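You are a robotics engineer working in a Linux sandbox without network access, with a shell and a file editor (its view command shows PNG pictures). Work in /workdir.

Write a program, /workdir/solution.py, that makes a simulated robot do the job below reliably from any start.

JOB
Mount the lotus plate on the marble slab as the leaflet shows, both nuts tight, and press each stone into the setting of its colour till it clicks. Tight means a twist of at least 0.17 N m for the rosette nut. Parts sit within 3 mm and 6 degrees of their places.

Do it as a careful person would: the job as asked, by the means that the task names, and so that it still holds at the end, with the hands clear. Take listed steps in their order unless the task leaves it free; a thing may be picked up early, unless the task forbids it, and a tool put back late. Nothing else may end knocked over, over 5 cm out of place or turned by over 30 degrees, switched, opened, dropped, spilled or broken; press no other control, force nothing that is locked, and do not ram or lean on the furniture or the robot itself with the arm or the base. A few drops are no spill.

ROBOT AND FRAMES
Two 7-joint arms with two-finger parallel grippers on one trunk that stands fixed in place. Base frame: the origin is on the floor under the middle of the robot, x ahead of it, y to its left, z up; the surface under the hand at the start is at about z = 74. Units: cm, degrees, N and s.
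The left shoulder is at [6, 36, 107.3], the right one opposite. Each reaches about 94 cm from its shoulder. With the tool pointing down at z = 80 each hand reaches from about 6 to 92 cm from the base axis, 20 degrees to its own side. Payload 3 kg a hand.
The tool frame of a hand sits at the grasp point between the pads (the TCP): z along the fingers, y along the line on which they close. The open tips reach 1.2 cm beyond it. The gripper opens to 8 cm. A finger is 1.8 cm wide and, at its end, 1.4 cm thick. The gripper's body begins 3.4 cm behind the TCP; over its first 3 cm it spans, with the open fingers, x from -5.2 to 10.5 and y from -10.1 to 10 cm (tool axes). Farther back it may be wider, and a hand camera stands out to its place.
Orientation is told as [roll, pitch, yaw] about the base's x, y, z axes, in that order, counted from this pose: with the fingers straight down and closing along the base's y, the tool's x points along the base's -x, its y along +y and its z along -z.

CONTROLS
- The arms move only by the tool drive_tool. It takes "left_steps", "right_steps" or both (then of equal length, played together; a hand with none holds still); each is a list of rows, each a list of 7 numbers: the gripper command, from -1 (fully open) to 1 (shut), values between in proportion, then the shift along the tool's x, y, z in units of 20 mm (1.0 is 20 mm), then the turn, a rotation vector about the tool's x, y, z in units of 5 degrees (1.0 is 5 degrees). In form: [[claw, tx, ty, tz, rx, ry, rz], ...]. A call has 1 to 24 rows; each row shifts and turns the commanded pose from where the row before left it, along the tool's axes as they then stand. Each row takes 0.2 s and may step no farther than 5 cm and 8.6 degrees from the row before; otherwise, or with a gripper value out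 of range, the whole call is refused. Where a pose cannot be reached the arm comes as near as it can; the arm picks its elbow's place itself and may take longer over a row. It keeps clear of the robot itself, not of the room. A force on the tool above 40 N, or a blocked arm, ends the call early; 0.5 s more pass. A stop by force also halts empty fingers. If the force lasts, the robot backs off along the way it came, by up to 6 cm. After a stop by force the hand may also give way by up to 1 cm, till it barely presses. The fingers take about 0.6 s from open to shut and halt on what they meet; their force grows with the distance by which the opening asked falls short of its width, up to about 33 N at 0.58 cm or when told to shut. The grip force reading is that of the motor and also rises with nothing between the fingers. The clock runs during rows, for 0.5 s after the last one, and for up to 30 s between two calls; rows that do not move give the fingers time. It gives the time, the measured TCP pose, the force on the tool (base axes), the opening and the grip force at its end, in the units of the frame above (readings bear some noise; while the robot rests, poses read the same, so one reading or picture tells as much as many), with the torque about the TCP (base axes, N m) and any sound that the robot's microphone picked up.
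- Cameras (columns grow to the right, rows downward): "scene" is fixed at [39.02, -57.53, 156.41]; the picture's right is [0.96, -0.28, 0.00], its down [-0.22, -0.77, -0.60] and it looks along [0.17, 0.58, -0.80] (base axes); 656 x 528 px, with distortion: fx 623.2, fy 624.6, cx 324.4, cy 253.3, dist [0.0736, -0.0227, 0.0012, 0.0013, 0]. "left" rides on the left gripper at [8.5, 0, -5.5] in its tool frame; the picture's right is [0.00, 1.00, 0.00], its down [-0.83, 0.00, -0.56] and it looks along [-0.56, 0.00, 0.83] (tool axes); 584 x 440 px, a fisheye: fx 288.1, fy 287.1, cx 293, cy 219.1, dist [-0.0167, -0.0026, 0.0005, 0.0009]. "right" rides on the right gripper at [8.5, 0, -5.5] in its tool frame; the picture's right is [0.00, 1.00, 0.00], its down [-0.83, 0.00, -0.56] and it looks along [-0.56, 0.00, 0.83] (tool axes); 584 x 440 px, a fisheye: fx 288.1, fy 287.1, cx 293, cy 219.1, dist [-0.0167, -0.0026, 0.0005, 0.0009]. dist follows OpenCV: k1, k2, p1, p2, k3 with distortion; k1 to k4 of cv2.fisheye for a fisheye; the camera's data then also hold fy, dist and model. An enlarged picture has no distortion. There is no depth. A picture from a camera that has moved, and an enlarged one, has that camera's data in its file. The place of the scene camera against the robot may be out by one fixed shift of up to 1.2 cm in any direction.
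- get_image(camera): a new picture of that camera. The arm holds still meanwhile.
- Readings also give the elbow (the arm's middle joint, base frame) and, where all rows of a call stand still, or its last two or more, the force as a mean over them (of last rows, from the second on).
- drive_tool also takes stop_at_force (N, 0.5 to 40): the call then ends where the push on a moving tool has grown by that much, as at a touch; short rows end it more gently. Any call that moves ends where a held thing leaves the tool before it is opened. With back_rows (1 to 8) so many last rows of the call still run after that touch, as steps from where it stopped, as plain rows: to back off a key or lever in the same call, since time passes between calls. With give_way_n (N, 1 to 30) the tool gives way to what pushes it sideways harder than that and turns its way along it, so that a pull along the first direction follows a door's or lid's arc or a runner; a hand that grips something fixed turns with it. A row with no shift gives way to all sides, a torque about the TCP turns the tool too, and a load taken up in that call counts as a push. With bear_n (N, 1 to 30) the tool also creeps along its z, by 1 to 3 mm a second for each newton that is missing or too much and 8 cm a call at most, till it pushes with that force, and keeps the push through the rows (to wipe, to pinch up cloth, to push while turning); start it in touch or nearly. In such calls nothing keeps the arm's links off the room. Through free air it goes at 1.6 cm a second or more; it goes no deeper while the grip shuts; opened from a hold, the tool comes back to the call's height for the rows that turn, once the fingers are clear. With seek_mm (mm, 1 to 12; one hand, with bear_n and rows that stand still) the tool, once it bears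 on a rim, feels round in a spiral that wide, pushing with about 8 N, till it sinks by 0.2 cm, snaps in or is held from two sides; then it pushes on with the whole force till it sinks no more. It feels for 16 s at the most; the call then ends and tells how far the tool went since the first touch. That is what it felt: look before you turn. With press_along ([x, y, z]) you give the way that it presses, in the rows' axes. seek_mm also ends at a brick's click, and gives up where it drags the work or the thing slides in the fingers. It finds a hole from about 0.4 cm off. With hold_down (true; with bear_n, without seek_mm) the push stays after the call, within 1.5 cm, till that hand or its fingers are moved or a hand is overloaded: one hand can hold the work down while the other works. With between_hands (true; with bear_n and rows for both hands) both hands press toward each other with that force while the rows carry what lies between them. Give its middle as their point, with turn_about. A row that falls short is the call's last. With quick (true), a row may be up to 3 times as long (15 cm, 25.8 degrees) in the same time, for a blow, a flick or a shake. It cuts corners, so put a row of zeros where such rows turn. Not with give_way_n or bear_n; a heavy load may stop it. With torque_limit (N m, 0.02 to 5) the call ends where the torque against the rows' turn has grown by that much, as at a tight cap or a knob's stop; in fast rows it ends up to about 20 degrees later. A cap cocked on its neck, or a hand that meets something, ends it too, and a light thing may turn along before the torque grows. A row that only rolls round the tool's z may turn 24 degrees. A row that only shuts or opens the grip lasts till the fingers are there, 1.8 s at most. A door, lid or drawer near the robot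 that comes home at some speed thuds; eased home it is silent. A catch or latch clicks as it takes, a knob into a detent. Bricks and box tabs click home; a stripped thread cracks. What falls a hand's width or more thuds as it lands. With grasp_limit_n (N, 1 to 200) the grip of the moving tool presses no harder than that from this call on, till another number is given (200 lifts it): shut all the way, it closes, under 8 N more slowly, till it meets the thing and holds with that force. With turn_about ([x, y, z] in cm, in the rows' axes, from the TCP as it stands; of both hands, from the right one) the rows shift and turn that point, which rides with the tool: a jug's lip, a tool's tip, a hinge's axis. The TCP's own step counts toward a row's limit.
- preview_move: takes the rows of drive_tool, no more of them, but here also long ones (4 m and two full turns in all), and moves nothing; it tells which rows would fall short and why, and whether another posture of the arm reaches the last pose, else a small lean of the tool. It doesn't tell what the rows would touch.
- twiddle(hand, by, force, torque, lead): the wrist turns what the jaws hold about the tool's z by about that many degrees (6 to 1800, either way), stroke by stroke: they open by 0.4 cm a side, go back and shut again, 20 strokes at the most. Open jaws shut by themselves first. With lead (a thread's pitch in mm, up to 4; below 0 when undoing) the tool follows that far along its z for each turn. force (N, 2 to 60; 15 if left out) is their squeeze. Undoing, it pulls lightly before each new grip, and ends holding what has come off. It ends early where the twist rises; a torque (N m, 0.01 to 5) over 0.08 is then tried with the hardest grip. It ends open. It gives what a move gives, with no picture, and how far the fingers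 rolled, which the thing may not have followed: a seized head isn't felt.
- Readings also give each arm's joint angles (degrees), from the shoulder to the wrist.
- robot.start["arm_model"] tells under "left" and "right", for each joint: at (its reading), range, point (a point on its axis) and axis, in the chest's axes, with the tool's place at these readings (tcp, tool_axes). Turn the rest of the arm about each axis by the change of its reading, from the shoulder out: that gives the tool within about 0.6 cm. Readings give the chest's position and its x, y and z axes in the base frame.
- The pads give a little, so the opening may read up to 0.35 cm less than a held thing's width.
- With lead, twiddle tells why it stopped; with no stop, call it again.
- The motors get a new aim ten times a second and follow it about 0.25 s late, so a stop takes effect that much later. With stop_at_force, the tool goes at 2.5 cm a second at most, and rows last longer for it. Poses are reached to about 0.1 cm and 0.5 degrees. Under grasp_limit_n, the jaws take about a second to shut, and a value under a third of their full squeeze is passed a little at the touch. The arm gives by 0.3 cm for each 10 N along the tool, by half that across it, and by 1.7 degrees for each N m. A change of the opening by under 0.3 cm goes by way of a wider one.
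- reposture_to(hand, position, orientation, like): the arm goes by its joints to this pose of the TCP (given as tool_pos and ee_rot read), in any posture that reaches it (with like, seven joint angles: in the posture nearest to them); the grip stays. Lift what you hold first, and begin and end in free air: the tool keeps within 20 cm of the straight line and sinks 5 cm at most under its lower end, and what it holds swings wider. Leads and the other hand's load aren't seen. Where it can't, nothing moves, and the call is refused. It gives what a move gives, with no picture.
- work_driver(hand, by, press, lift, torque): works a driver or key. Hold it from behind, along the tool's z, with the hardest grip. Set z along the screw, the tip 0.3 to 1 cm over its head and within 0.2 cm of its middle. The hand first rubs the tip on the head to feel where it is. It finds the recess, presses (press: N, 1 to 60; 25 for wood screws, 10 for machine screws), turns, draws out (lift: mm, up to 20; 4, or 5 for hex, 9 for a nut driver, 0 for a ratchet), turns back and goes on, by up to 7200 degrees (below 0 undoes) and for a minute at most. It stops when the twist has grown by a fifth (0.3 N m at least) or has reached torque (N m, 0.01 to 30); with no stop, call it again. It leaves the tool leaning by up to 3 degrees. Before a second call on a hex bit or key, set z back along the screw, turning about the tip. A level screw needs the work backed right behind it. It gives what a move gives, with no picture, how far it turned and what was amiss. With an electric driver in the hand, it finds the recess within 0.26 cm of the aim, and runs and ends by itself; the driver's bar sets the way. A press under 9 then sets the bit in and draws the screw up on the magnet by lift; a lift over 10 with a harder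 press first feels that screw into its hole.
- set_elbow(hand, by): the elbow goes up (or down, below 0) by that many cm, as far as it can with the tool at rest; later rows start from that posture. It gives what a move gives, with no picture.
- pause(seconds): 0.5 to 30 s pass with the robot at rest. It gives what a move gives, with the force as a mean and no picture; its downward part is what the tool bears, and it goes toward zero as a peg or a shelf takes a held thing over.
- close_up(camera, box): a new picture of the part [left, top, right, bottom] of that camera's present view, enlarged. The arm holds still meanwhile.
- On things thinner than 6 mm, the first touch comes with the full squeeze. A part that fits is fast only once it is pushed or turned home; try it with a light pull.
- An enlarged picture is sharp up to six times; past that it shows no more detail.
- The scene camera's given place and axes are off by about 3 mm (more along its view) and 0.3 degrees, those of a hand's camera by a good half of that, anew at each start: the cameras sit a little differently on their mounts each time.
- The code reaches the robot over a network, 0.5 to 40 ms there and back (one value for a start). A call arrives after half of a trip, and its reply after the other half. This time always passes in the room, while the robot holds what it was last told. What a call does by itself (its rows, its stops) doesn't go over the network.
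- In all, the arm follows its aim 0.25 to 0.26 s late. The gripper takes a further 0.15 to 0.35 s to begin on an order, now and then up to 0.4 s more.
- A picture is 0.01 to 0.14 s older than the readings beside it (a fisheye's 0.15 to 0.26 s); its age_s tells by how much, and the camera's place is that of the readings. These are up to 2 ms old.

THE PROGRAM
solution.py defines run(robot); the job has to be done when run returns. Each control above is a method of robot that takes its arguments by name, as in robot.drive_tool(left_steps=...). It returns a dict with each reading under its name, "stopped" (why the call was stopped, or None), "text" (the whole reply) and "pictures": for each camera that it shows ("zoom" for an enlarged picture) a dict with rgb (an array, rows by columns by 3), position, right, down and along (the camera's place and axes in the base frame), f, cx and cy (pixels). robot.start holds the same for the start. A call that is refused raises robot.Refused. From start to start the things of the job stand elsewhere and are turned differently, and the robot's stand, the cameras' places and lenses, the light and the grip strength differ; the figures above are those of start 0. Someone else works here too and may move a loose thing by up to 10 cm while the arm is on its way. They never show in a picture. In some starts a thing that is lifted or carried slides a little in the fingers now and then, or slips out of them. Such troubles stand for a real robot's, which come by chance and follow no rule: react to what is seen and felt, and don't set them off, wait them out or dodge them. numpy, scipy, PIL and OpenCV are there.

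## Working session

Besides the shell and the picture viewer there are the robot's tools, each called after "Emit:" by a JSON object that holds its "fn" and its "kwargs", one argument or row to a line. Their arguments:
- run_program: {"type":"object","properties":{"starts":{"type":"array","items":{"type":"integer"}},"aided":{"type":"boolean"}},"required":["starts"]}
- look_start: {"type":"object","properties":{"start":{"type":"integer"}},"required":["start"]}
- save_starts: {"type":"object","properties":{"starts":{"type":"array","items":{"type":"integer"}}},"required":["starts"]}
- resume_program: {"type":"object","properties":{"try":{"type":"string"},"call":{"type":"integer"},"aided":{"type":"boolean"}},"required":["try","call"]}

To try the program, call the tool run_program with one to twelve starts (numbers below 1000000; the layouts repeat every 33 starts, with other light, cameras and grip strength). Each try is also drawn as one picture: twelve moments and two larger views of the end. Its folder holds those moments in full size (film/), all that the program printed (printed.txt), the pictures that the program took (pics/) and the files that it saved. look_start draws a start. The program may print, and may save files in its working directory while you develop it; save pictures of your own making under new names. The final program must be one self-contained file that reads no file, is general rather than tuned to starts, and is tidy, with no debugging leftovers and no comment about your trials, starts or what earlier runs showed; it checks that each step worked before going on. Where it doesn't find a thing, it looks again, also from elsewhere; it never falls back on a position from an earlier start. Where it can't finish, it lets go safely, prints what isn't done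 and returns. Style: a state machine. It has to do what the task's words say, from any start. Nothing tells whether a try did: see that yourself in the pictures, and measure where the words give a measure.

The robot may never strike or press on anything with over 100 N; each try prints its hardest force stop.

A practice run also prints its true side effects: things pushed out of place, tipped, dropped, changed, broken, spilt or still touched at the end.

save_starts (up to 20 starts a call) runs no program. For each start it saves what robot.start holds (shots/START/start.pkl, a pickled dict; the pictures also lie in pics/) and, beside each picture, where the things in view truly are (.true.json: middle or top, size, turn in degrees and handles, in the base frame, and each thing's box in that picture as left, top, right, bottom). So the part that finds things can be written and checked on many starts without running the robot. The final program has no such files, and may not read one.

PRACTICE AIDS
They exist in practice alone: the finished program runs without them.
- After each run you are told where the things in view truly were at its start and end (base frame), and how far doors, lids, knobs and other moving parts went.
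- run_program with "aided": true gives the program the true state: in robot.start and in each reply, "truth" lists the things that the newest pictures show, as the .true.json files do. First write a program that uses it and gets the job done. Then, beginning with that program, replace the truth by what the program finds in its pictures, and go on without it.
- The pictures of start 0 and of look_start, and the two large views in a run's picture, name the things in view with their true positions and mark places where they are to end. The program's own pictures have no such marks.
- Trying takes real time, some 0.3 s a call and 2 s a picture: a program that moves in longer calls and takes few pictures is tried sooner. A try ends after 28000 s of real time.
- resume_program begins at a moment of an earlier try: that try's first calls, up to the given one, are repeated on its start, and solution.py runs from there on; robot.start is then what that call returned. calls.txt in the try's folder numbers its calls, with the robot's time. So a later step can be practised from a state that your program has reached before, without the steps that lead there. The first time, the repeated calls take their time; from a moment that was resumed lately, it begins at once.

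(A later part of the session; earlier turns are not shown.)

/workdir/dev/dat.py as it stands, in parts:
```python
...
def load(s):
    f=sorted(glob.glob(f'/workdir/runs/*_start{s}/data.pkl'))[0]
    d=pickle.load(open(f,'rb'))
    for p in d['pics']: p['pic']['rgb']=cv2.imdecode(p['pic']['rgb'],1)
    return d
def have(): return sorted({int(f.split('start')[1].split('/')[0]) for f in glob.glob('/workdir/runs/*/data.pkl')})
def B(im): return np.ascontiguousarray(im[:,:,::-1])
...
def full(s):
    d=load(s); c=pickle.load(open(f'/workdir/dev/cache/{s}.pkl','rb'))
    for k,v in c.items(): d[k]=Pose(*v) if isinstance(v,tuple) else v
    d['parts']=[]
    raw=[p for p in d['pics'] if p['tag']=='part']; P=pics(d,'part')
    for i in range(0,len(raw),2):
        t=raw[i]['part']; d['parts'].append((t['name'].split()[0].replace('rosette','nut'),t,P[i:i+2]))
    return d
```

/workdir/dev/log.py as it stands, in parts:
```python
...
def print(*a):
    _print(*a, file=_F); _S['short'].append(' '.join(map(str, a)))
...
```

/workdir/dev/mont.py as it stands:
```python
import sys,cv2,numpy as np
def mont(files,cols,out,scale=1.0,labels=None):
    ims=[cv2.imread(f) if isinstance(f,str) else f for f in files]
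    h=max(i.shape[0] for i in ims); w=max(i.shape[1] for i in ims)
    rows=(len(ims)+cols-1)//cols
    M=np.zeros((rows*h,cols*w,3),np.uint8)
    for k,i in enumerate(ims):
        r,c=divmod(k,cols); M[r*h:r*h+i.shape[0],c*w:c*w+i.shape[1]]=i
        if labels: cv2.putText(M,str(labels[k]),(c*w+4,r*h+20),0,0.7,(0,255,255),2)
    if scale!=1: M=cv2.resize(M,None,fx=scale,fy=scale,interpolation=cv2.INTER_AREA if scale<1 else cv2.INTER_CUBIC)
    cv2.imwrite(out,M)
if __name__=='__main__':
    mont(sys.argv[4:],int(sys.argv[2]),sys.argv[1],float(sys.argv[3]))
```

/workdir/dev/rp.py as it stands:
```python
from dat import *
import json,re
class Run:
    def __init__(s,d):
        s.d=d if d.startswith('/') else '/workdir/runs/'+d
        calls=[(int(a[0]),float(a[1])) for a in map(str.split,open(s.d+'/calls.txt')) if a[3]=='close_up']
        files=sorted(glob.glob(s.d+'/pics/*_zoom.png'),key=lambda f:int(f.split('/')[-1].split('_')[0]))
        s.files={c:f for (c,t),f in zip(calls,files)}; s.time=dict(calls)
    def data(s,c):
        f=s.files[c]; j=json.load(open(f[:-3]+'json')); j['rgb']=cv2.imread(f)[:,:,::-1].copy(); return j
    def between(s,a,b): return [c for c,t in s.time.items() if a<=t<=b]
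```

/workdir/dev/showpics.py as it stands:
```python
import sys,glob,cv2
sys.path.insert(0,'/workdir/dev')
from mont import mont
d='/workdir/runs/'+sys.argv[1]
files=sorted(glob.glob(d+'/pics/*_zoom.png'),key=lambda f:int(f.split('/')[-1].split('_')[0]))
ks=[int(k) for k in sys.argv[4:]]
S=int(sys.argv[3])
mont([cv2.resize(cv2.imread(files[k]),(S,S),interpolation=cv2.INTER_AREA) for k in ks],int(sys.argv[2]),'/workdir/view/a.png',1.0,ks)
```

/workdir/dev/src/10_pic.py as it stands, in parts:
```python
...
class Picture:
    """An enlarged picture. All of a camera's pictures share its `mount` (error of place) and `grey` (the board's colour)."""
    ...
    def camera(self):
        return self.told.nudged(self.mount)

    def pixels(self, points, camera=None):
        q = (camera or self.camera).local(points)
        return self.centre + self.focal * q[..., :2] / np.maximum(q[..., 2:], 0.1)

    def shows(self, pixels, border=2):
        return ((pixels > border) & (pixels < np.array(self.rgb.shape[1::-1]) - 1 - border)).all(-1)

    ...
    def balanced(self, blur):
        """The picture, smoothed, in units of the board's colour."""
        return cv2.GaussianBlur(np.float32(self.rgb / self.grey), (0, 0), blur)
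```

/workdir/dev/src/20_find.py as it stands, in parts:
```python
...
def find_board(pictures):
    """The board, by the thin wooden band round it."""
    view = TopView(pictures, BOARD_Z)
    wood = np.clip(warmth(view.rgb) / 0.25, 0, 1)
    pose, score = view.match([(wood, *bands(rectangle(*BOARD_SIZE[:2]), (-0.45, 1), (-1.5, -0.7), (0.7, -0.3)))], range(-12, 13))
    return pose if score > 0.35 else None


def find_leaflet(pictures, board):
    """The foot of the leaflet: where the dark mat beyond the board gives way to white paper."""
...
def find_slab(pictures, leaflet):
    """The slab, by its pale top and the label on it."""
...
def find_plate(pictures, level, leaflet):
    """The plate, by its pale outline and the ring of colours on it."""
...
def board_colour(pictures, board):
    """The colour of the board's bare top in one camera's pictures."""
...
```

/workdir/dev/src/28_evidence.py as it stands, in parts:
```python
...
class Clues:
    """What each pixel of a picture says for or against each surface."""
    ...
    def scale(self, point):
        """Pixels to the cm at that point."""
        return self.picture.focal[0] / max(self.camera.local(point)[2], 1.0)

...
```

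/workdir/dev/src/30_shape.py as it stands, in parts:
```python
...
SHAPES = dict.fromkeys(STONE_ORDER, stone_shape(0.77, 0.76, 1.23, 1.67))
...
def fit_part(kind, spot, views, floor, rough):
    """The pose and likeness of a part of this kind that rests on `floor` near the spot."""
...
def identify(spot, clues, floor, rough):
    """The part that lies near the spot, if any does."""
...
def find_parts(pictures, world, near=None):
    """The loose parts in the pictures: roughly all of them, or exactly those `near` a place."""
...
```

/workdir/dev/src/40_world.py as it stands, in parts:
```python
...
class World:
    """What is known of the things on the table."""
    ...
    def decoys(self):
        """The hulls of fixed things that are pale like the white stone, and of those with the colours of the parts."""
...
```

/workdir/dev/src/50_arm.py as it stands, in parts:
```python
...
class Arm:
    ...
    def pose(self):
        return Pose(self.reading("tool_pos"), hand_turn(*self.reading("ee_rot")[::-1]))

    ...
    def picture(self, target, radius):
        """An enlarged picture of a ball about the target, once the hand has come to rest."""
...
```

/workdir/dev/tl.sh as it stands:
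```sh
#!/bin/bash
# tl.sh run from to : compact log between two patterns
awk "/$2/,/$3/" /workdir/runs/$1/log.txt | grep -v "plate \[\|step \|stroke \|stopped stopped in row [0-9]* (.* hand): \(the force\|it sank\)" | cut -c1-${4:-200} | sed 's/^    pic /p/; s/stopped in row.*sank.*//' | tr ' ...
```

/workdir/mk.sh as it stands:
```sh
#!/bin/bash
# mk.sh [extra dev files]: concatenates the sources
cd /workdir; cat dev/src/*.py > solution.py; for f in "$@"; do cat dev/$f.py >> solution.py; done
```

```bash
cd /workdir; dev/tl.sh 027_start107 'locate_part ..black' 'locate_part ..white' 150 1500; grep -h "again" runs/027_start1*/log.txt | cut -c1-80; python3 dev/showpics.py 027_start107 3 440 2 3 4 5 0 1
```

```text
>locate_part r t=804;p65;p66;>locate_part r t=817;p67;p68;>locate_part r t=827;p69;p70;>locate_part l t=839;>search l t=839;p71;p72;p73;p74;p75;p76;>locate_part r t=872;p77;p78;>locate_part r t=893;p79;p80;>locate_part l t=908;p81;p82;>locate_part l t=914;>search l t=914;p83;p84;p85;p86;p87;p88;>locate_part r t=942;p89;p90;>locate_part r t=962;p91;p92;>locate_part r t=970;p93;p94;>locate_part r t=988;p95;p96;>locate_part r t=997;p97;p98;>locate_part r t=1006;p99;p100;>locate_part r t=1013;>search r t=1013;p101;p102;p103;p104;p105;p106;>locate_part r t=1047;p107;p108;>locate_part r t=1069;p109;p110;>locate_part r t=1076;p111;p112;>locate_part r t=1093;p113;p114;>locate_part r t=1103;p115;p116;>locate_part r t=1110;p117;p118;>locate_part r t=1117;p119;p120;>locate_part r t=1126;>search r t=1126;p121;p122;p123;p124;p125;p126;>locate_part r t=1167;p127;p128;>locate_part r t=1189;p129;p130;>locate_part r t=1197;p131;p132;>locate_part r t=1213;p133;p134;>locate_part r t=1225;p135;p136;>locate_part r t=1234;p137;p138;>locate_part r t=1242;p139;p140;>locate_part r t=1250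;>search r t=1250;search: the black was not found;>recover r t=1250;>give_up r t=1250;>locate_part r t=1250;

    stopped stopped in row 3 (right hand): it sank and bears again, or is held f
    nut seek [-0.03  0.04  0.52] [ 0.1 -0.5  0.6] stopped in row 3 (right hand):
    stopped stopped in row 3 (right hand): it sank and bears again, or is held f
> press_again ['a stone that came loose'] r t=795 cpu=117
    again teal [-0.04 -0.03 -0.04] 2
    stopped stopped in row 3 (right hand): it sank and bears again, or is held f
    stopped stopped in row 3 (right hand): it sank and bears again, or is held f
    stopped stopped in row 3 (right hand): it sank and bears again, or is held f
    stopped stopped in row 3 (left hand): it sank and bears again, or is held fr
    nut seek [0.06 0.04 0.5 ] [-0.4 -0.2  0.8] stopped in row 3 (left hand): it 
> press_again ['a stone that came loose'] r t=665 cpu=80
    again teal [ 0.01 -0.01 -0.03] 2
    stopped stopped in row 3 (right hand): it sank and bears again, or is held f
> press_again ['a stone that came loose'] r t=778 cpu=94
    again black [-0.07 -0.14 -0.06] 3
    stopped stopped in row 3 (right hand): it sank and bears again, or is held f
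    stopped stopped in row 3 (right hand): it sank and bears again, or is held f
```

View /workdir/view/a.png

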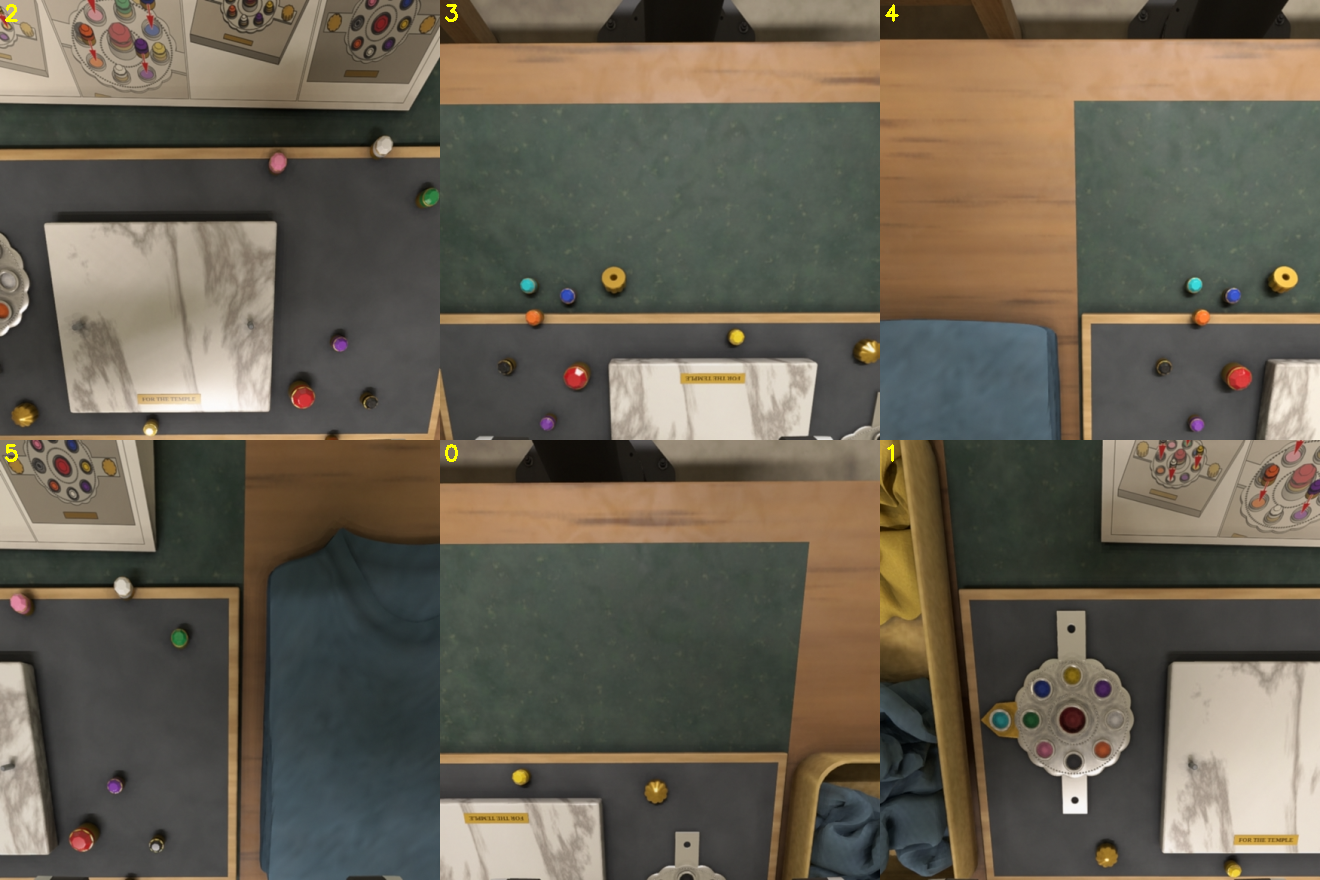

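```bash
cd /workdir; ./mk.sh; cat dev/src/20_find.py | sed -n '/def board_colour/,/^def /p'; cat > dev/t12.py <<'E'
from rp import *
from mont import mont
def setup(name,first=0):
    r=Run(name); cs=sorted(r.files)
    grey={k:np.full(3,85.) for k in 'lr'}
    mk=lambda i:[S.Picture(r.data(c),np.zeros(6),grey[k]) for c,k in zip(cs[i:i+6],'lllrrr')]
    pics=mk(0); b=S.find_board(pics)
    for k in 'lr': grey[k][:]=S.board_colour([p for p in pics if p.grey is grey[k]],b)
    W=S.World(b,S.find_leaflet(pics,b)); W.slab=S.find_slab(pics,W.leaflet); W.plate=S.find_plate(pics,75.2,W.leaflet)
    return W,mk(first),grey
if __name__=='__main__':
    W,pics,grey=setup('027_start107'); print(grey)
    c=np.array([66.7,-22.9,76.0]); ims=[]
    clues=[S.Clues(p,*W.decoys()) for p in pics]
    for v in clues:
        px=v.picture.pixels(c)
        if not v.picture.shows(px,6): continue
        st=cv2.GaussianBlur(np.maximum(np.max(list(v.odds.values()),axis=0),0),(0,0),0.4*v.size)
        x,y=px.round().astype(int); sl=np.s_[max(y-22,0):y+22,x-22:x+22]
        print(v.size,st[sl].max())
        g=lambda a:np.dstack([np.uint8(np.clip(a[sl]*42+128,0,255))]*3)
        ims+=[B(v.picture.rgb[sl]),g(v.odds['black']),g(v.odds['brass']),g(st)]
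    mont(ims,8,'/workdir/view/a.png',3.7)
    p=S.identify(c+[0,0,.1],clues,W.floor,True); print(p and (p.kind,p.pose.p,p.pose.tilt,p.clarity))
    views=[(v,np.linalg.norm(v.camera.p-c)) for v in clues if v.picture.shows(v.picture.pixels(c),6)]
    q,s=S.fit_part('black',c,views,W.floor,True); print(q.p,q.tilt,s/S.SHAPES['black'].section)
E
cd dev; python3 t12.py
```

```text
def board_colour(pictures, board):
    """The colour of the board's bare top in one camera's pictures."""
    points = board(grid(np.linspace(-14, 14, 29), np.linspace(-30, 30, 61), [0]))[:, None]
    colours = np.vstack([picture.sample(picture.rgb, picture.pixels(points))[picture.shows(picture.pixels(points))]
                         for picture in pictures]).astype(float)
    brightness = colours.mean(1)
    typical = np.percentile(brightness, 35)
    return np.median(colours[(brightness > 0.8 * typical) & (brightness < 1.25 * typical)], axis=0)

{'l': array([70., 68., 65.]), 'r': array([75., 74., 72.])}
12.894953463197231 0.9060917
12.806557892356917 0.9468843
12.933470691216979 0.9076308
12.965063223807054 1.4693878
None
[ 66.08 -23.52  76.03] 0.0 0.0
```

View /workdir/view/a.png

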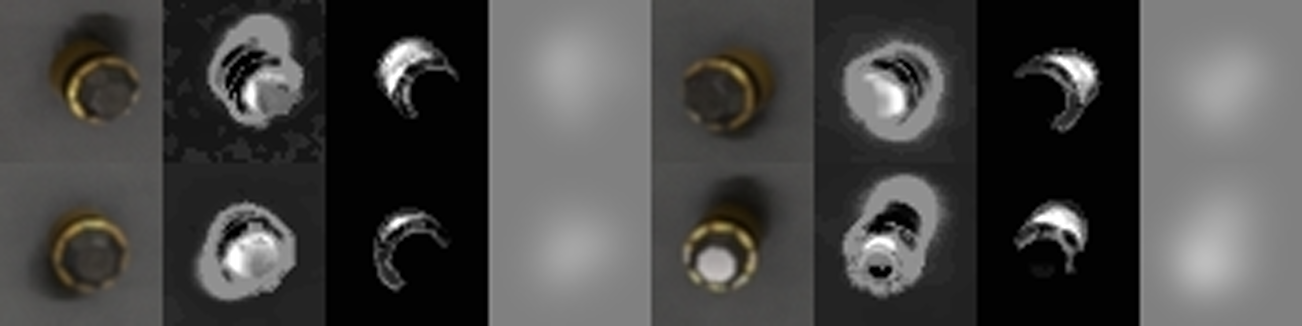

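```bash
cd /workdir/dev; cat > t13.py <<'E'
# survey-level recall / false alarms over all stored surveys
from t12 import *
import os,time,multiprocessing as mp
def sets():
    L=[('d',s) for s in have() if os.path.exists(f'cache/{s}.pkl')]
    L+=[('r',os.path.basename(d)) for d in sorted(glob.glob('/workdir/runs/0[2-9]*_start*')) if os.path.exists(d+'/log.txt') and '022'>os.path.basename(d)>='021' or os.path.basename(d)>='028']
    return L
def get(kind,s):
    if kind=='d':
        d=full(s); W=S.World(d['board'],d['leaflet'],d['slab'],d['plate']); 
        for m in d['mount'].values(): m[:]=0
        return W,pics(d,'survey'),d['truth']
    n=int(s.split('start')[1]); W,P,_=setup(s); return W,P,load([h for h in have() if h%33==n%33][0])['truth']
def one(a):
    W,P,T=get(*a); t0=time.process_time(); parts=S.find_parts(P,W)
    T=[t for t in T if 'stone' in t['name'] or 'nut' in t['name']]; miss=[]; wrong=[]; used=set(); cl=[]
    for t in T:
        k=t['name'].split()[0].replace('rosette','nut'); c=np.array(t['centre'])
        m=[p for p in parts if np.linalg.norm(p.pose.p-c)<1.1]; used|=set(m)
        if not m: miss.append(k)
        else:
            if all(p.kind!=k for p in m): wrong.append(k+'>'+m[0].kind)
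            if k=='black': cl.append(round(m[0].clarity,1))
    return a[1],miss,wrong,[(p.kind,*p.pose.p[:2].round().astype(int).tolist(),round(p.clarity,1)) for p in parts if p not in used],cl,time.process_time()-t0
if __name__=='__main__':
    cv2.setNumThreads(1)
    if len(sys.argv)>1: exec(open(sys.argv[1]).read())
    with mp.get_context('fork').Pool(2) as pool: R=pool.map(one,sets(),1)
    print(len(R),'cpu',np.mean([r[5] for r in R]))
    print('miss',[(r[0],r[1]) for r in R if r[1]]); print('wrong',[(r[0],r[2]) for r in R if r[2]])
    F=[f for r in R for f in r[3]]; print('false',len(F),max(len(r[3]) for r in R),{k:sum(f[0]==k for f in F) for k in S.SHAPES},np.percentile([f[3] for f in F],[50,90,100]))
    print('black',sorted(float(c) for r in R for c in r[4]))
    pickle.dump(R,open('/tmp/R.pkl','wb'))
E
python3 -c "
from dat import *
d=load(have()[0]); print(have(), {p['tag'] for p in d['pics']})"; export OMP_NUM_THREADS=1 OPENBLAS_NUM_THREADS=1; time timeout 570 python3 t13.py
```

```text
[33, 35, 37, 38, 39, 41, 42, 44, 48, 49, 50, 58, 60, 62, 66, 70, 71, 72, 73, 76, 77, 82, 87, 89, 97, 98] {'plate', 'slab', 'survey', 'part'}multiprocessing.pool.RemoteTraceback: 
"""
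Traceback (most recent call last):
  File "/workdir/dev/t13.py", line 15, in one
    W,P,T=get(*a); t0=time.process_time(); parts=S.find_parts(P,W)
          ~~~^^^^
  File "/workdir/dev/t13.py", line 13, in get
    n=int(s.split('start')[1]); W,P,_=setup(s); return W,P,load([h for h in have() if h%33==n%33][0])['truth']
                                                                ~~~~~~~~~~~~~~~~~~~~~~~~~~~~~~~~~^^^
IndexError: list index out of range
"""

The above exception was the direct cause of the following exception:

Traceback (most recent call last):
  File "/workdir/dev/t13.py", line 28, in <module>
    with mp.get_context('fork').Pool(2) as pool: R=pool.map(one,sets(),1)
                                                   ~~~~~~~~^^^^^^^^^^^^^^
IndexError: list index out of range

real	5m14.684s
user	10m0.325s
sys	0m11.565s
```

```bash
cd /workdir/dev; cat truth.py; ls ../shots | tr '\n' ' '; sed -i "s/return W,P,load(\[h for h in have() if h%33==n%33\]\[0\])\['truth'\]/import truth; return W,P,truth.truth(n%33)/" t13.py
cat > t14.py <<'E'
# likeness of the black stone at its true place, for several floors on the odds
from t13 import *
def one(a):
    W,P,T=get(*a); t=[t for t in T if t['name']=='black stone']
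    if not t: return a[1],None
    c=np.array(t[0]['centre']); clues=[S.Clues(p,*W.decoys()) for p in P if p.shows(p.pixels(c),6)]
    views=[(v,np.linalg.norm(v.camera.p-c)) for v in clues]; o=[]
    st=[cv2.GaussianBlur(np.maximum(np.max(list(v.odds.values()),axis=0),0),(0,0),0.4*v.size) for v in clues]
    pk=[s[max(int(y)-12,0):int(y)+12,max(int(x)-12,0):int(x)+12].max() for s,(x,y) in zip(st,[v.picture.pixels(c) for v in clues])]
    L=S.likeness
    for least in (-9,-1,-0.5,0):
        S.likeness=lambda k,p,v,rough=False:L(k,p,v,rough,least)
        o.append(round(S.fit_part('black',c,views,W.floor,True)[1]/S.SHAPES['black'].section,2))
    S.likeness=L
    return a[1],len(views),round(float(max(pk)),2),[float(x) for x in o]
if __name__=='__main__':
    cv2.setNumThreads(1)
    with mp.get_context('fork').Pool(2) as pool: R=pool.map(one,sets(),1)
    for r in sorted([r for r in R if r[1]],key=lambda r:r[3][0])[:16]: print(r)
E
export OMP_NUM_THREADS=1 OPENBLAS_NUM_THREADS=1; time timeout 570 python3 t14.py
```

```text
import json,pickle
def truth(s):
    T={}
    for c in ['scene','left','right']:
        for t in json.load(open(f'/workdir/shots/{s}/pics/000_{c}.true.json'))['things']:
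            T[(t['name'],tuple(t['centre']))]=t
    return [T[k] for k in sorted(T)]
def start(s): return pickle.load(open(f'/workdir/shots/{s}/start.pkl','rb'))
0 1 10 11 12 13 14 15 16 17 18 19 2 20 21 22 23 24 25 26 27 28 29 3 30 31 32 4 5 6 7 8 9 (37, 2, 1.7, [0.0, 0.14, 0.41, 0.84])
(41, 4, 1.62, [0.0, 0.3, 0.49, 0.73])
(42, 2, 2.26, [0.0, 0.52, 0.82, 1.18])
(50, 4, 0.99, [0.0, 0.0, 0.27, 0.54])
('021_start107', 4, 1.6, [0.0, 0.17, 0.38, 0.68])
(33, 2, 1.79, [0.23, 0.53, 0.73, 1.02])
(49, 2, 1.98, [0.24, 0.77, 0.99, 1.27])
(58, 2, 2.03, [0.25, 0.67, 0.88, 1.13])
('021_start108', 2, 2.25, [0.45, 0.84, 1.07, 1.34])
(98, 2, 1.93, [0.61, 0.84, 0.99, 1.24])
('021_start111', 2, 1.93, [0.61, 0.82, 0.93, 1.12])
(76, 2, 1.89, [0.66, 0.94, 1.12, 1.37])
(66, 2, 1.57, [0.67, 0.82, 0.95, 1.11])
(89, 2, 2.13, [0.77, 1.06, 1.22, 1.43])
('021_start115', 2, 2.03, [0.77, 1.04, 1.2, 1.41])
(82, 2, 2.11, [0.78, 1.09, 1.25, 1.43])
real	1m35.951s
user	3m2.168s
sys	0m4.683s
```

```bash
cd /workdir/dev; cat > v1.py <<'E'
_L=S.likeness
def _lk(kind,poses,views,rough=False,least=-np.inf):
    if kind=='black' and views[0][0].size<22: least=max(least,0.0)
    return _L(kind,poses,views,rough,least)
S.likeness=_lk
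E
export OMP_NUM_THREADS=1 OPENBLAS_NUM_THREADS=1; time timeout 570 python3 t13.py v1.py; cp /tmp/R.pkl /tmp/R1.pkl
```

```text
38 cpu 16.39616184278947
miss [(33, ['teal']), (37, ['white', 'purple', 'pink']), (48, ['green', 'blue']), (49, ['blue', 'red', 'red']), (62, ['orange', 'red']), ('021_start125', ['nut']), ('021_start130', ['green'])]
wrong [(33, ['orange>black']), (39, ['pink>black']), (42, ['teal>black']), (44, ['black>yellow']), (50, ['blue>black']), (60, ['green>black']), (66, ['orange>black']), (72, ['pink>black']), (73, ['white>black']), (89, ['nut>yellow']), ('021_start105', ['pink>black']), ('021_start108', ['teal>black']), ('021_start110', ['black>yellow']), ('021_start99', ['orange>black'])]
false 385 19 {'red': 0, 'teal': 0, 'black': 370, 'white': 13, 'yellow': 0, 'green': 1, 'pink': 0, 'orange': 0, 'purple': 0, 'blue': 0, 'nut': 1} [0.7 1.2 2.6]
black [0.6, 0.7, 0.7, 0.8, 1.0, 1.1, 1.1, 1.1, 1.2, 1.2, 1.3, 1.3, 1.3, 1.3, 1.3, 1.3, 1.4, 1.4, 1.4, 1.4, 1.4, 1.4, 1.5, 1.6, 1.6, 1.8, 1.8, 1.8, 1.8, 1.9, 1.9, 2.1, 2.2, 2.2, 2.4, 3.0, 3.1, 3.1]
real	6m45.206s
user	12m42.459s
sys	0m12.746s
```

```bash
cd /workdir/dev; export OMP_NUM_THREADS=1 OPENBLAS_NUM_THREADS=1; time timeout 570 python3 t13.py
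```

```text
38 cpu 13.531249887605266
miss [(33, ['teal', 'black']), (37, ['white', 'purple', 'pink', 'black']), (41, ['black']), (42, ['teal', 'black']), (48, ['green', 'blue']), (49, ['black', 'blue', 'red', 'red']), (50, ['black']), (58, ['black']), (62, ['orange', 'red']), ('021_start107', ['black']), ('021_start125', ['nut']), ('021_start130', ['green'])]
wrong [(33, ['orange>black']), (39, ['pink>black']), (44, ['black>yellow']), (60, ['green>black']), (66, ['orange>yellow']), (72, ['pink>black']), (73, ['white>black']), (77, ['black>yellow']), (89, ['nut>yellow']), ('021_start105', ['pink>black']), ('021_start110', ['black>yellow']), ('021_start99', ['orange>black'])]
false 54 7 {'red': 0, 'teal': 0, 'black': 40, 'white': 12, 'yellow': 0, 'green': 1, 'pink': 0, 'orange': 0, 'purple': 0, 'blue': 0, 'nut': 1} [0.6  1.37 2.6 ]
black [0.6, 0.6, 0.7, 0.8, 0.8, 0.8, 0.8, 0.8, 0.8, 0.9, 0.9, 0.9, 0.9, 0.9, 1.0, 1.1, 1.2, 1.4, 1.4, 1.5, 1.5, 1.6, 1.6, 1.8, 1.9, 2.0, 2.1, 2.9, 3.1, 3.1]
real	5m51.944s
user	10m55.281s
sys	0m10.540s
```

```bash
cd /workdir/dev; cat > t15.py <<'E'
from t13 import *
ims=[];lab=[]
for a,ks in [(('d',33),['teal']),(('d',37),['white','purple','pink']),(('d',42),['teal']),(('d',48),['green','blue']),(('d',49),['blue','red']),(('d',62),['orange','red']),(('r','021_start125'),['nut']),(('r','021_start130'),['green'])]:
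    W,P,T=get(*a)
    for t in T:
        if any(k in t['name'] for k in ks) and ('stone' in t['name'] or 'nut' in t['name']):
            c=np.array(t['centre']); v=[p for p in P if p.shows(p.pixels(c),6)]; print(a[1],t['name'],c,t['tilt'],len(v),end='; ')
            for p in v[:1]:
                ims.append(cv2.resize(B(cv2.getRectSubPix(p.rgb,(80,80),tuple(map(float,p.pixels(c))))),(200,200),interpolation=cv2.INTER_CUBIC)); lab.append(f"{str(a[1])[-3:]} {t['name'][:4]}")
mont(ims,6,'/workdir/view/a.png',1,lab)
E
python3 t15.py
```

```text
33 teal stone [45.3 -1.5 74.8] 0 2; 37 white stone [ 54.  -19.1  74.8] 0 2; 37 purple stone [ 62.9 -20.1  76. ] 0 4; 37 pink stone [ 51.3 -25.6  74.8] 90 2; 42 teal stone [49.2  4.2 74.8] 0 2; 48 green stone [57.8 -2.9 76. ] 0 2; 48 blue stone [ 54.3 -18.   74.8] 0 2; 49 red stone [ 80.  -11.1  76.5] 0 2; 49 blue stone [ 74.3 -11.6  76. ] 0 4; 49 red stone [ 80.1 -16.9  76.6] 1 2; 49 red stone [ 80.1 -18.   76.5] 0 2; 62 orange stone [ 45.2 -16.7  74.8] 0 2; 62 red stone [52.1  3.3 76.5] 0 2; 62 red stone [53.9  7.4 76.5] 0 2; 021_start125 rosette nut [51.2 -9.  76.1] 0 2; 021_start125 rosette nut [55.4 13.1 76.1] 0 2; 021_start130 green stone [ 56.2 -30.8  76. ] 0 1; 
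```

View /workdir/view/a.png

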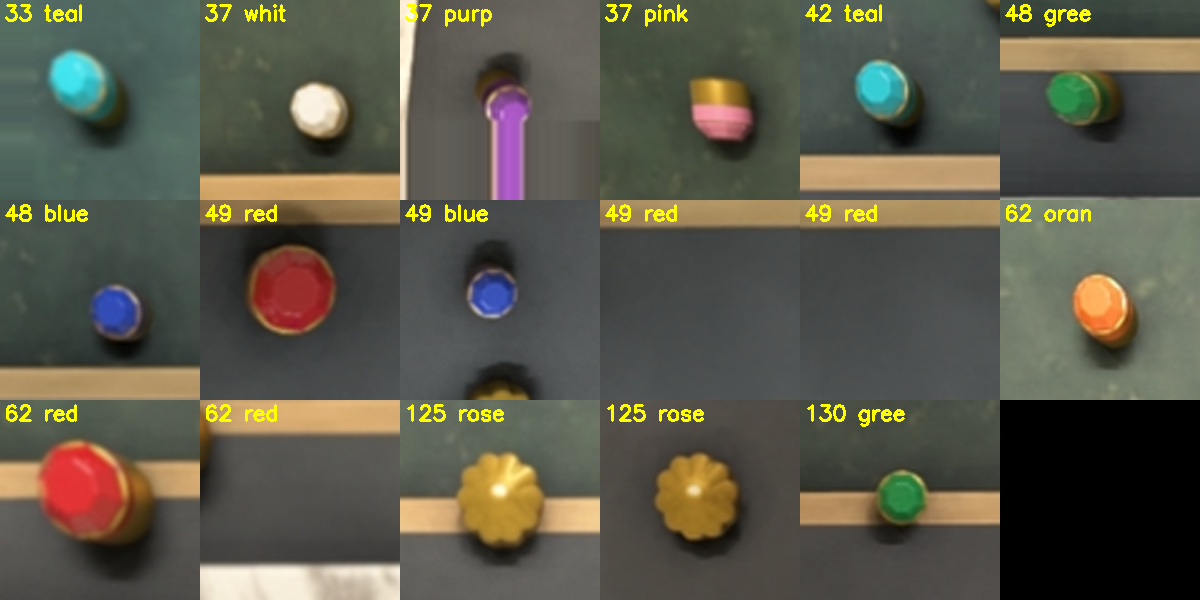

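```bash
cd /workdir/dev; cat > t16.py <<'E'
from t13 import *
cv2.setNumThreads(1)
def one(z):
    a,k,c=z; c=np.array(c)
    W,P,T=get(*a); clues=[S.Clues(p,*W.decoys()) for p in P if p.shows(p.pixels(c),6)]
    views=[(v,np.linalg.norm(v.camera.p-c)) for v in clues]; o=[]
    for vs in [views]+[[v] for v in views]:
        q,s=S.fit_part(k,c,vs,W.floor,True); o.append(f"{(q.p-c).round(1)} t{q.tilt:.0f} {s/S.SHAPES[k].section:.2f}")
    parts=S.find_parts([v.picture for v in clues],W); n=min(parts,key=lambda p:np.linalg.norm(p.pose.p-c))
    return f"{a[1]} {k} {o} px{[v.picture.pixels(c).round().tolist() for v in clues]} nearest {n.kind} {(n.pose.p-c).round(1)} t{n.pose.tilt:.0f} {n.clarity:.2f}"
with mp.get_context('fork').Pool(2) as pool:
    print(*pool.map(one,[(('d',33),'teal',[45.3,-1.5,74.8]),(('d',42),'teal',[49.2,4.2,74.8]),(('d',62),'orange',[45.2,-16.7,74.8]),(('d',48),'green',[57.8,-2.9,76.]),(('d',48),'blue',[54.3,-18,74.8]),(('d',37),'purple',[62.9,-20.1,76]),(('r','021_start125'),'nut',[51.2,-9,76.1]),(('r','021_start130'),'green',[56.2,-30.8,76])],1),sep='\n')
E
OMP_NUM_THREADS=1 python3 t16.py
```

```text
33 teal ['[-0.   0.3  0.3] t29 0.36', '[-0.3 -0.3  0.1] t5 1.86', '[-0.   0.5  0.2] t20 2.01'] px[[28.0, 204.0], [351.0, 203.0]] nearest nut [ 1.5 -5.2  0.4] t124 2.90
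42 teal ['[-0.6 -0.6  0. ] t0 0.00', '[-0.3 -0.5  0.2] t26 2.11', '[-0.2  0.6  0.2] t20 2.12'] px[[114.0, 263.0], [424.0, 259.0]] nearest nut [-3.2  4.1  0.7] t59 2.74
62 orange ['[-0.6 -0.6  0. ] t0 0.00', '[0.3 0.1 0.1] t3 0.27', '[-0.6 -0.6  0. ] t0 0.00'] px[[148.0, 205.0], [471.0, 202.0]] nearest green [ 1.5  6.  -0. ] t0 1.87
48 green ['[0.3 0.4 0.3] t22 0.23', '[-0.1 -0.5  0.1] t5 2.75', '[0.4 0.7 0.1] t6 2.58'] px[[29.0, 377.0], [330.0, 378.0]] nearest pink [-1.1 -8.7  0.1] t10 2.35
48 blue ['[0.1 0.1 0. ] t0 0.23', '[0.3 0.5 0.2] t19 2.01', '[-0.1 -0.1  0.2] t20 2.00'] px[[141.0, 332.0], [442.0, 332.0]] nearest pink [2.2 6.2 1.2] t0 0.51
37 purple ['[-0.6 -0.6  0. ] t0 0.00', '[-0.6 -0.6  0. ] t0 0.00', '[0.3 0.7 0.2] t25 2.58', '[ 0.  -0.4  0.2] t19 2.51', '[-0.7  0.3 -0. ] t92 0.68'] px[[439.0, 574.0], [123.0, 439.0], [413.0, 440.0], [180.0, 575.0]] nearest nut [-6.3  6.9  0. ] t0 1.25
021_start125 nut ['[0. 0. 0.] t1 2.48', '[0.  0.  0.1] t5 2.54', '[ 0.4 -0.4  0.2] t127 2.71'] px[[250.0, 287.0], [572.0, 291.0]] nearest nut [-0.1  0.  -1.2] t177 2.31
021_start130 green ['[-0.1  0.  -1.2] t1 2.48', '[-0.1  0.  -1.2] t1 2.48'] px[[283.0, 357.0]] nearest green [-0.1 -0.  -1.1] t3 2.65
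```

```bash
cd /workdir/dev; cat > t17.py <<'E'
from t13 import *
d=full(62); W=S.World(d['board'],d['leaflet'],d['slab'],d['plate']); c=np.array([45.2,-16.7,74.8]); print(d['grey'])
P=[p for p in pics(d,'survey') if p.shows(p.pixels(c),6)]+[P for k,t,P in d['parts'] if k=='orange'][0]
ims=[]
for p in P:
    v=S.Clues(p,*W.decoys()); px=p.pixels(c+[0,0,.7]); r=int(v.scale(c)*1.6); x,y=px.round().astype(int); sl=np.s_[y-r:y+r,x-r:x+r]
    g=lambda a:np.dstack([np.uint8(np.clip(a[sl]*42+128,0,255))]*3)
    ims+=[cv2.resize(i,(160,160)) for i in (B(p.rgb[sl]),g(v.odds['orange']),g(v.odds['brass']))]
    R,G,Bl=np.log(p.balanced(0.8)[y,x]+0.12); print(p.rgb[y,x],np.round([R-G,Bl-G,(R+G+Bl)/3],2))
print([(p.kind,round(p.clarity,2),round(p.lead,2)) for p in S.find_parts(P[2:],W,c)])
mont(ims,6,'/workdir/view/a.png')
E
python3 t17.py; ls *.py; grep -l COLOURS *.py
```

```text
{'left': array([82., 80., 75.]), 'right': array([108., 103.,  97.])}
[255 177  94] [ 0.3  -0.52  0.54]
[255 193 138] [ 0.22 -0.26  0.68]
[254 118  31] [ 0.67 -1.06  0.11]
[255 166  83] [ 0.37 -0.58  0.47]
[('orange', np.float64(2.79), np.float64(7.94))]
base.py
c1.py
col0.py
col1.py
dat.py
e1.py
e2.py
e3.py
e4.py
e5.py
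e6.py
e7.py
e8.py
e9.py
ed.py
exp_nut.py
exp_pop.py
fake.py
gmm.py
h1.py
h2.py
h3.py
h4.py
lay.py
log.py
meas.py
mont.py
prep.py
rp.py
showpics.py
t1.py
t10.py
t11.py
t12.py
t13.py
t14.py
t15.py
t16.py
t17.py
t2.py
t3.py
t4.py
t5.py
t6.py
t7.py
t8.py
t9.py
tr2.py
truth.py
util.py
v1.py
v2.py
v3.py
v4.py
gmm.py
```

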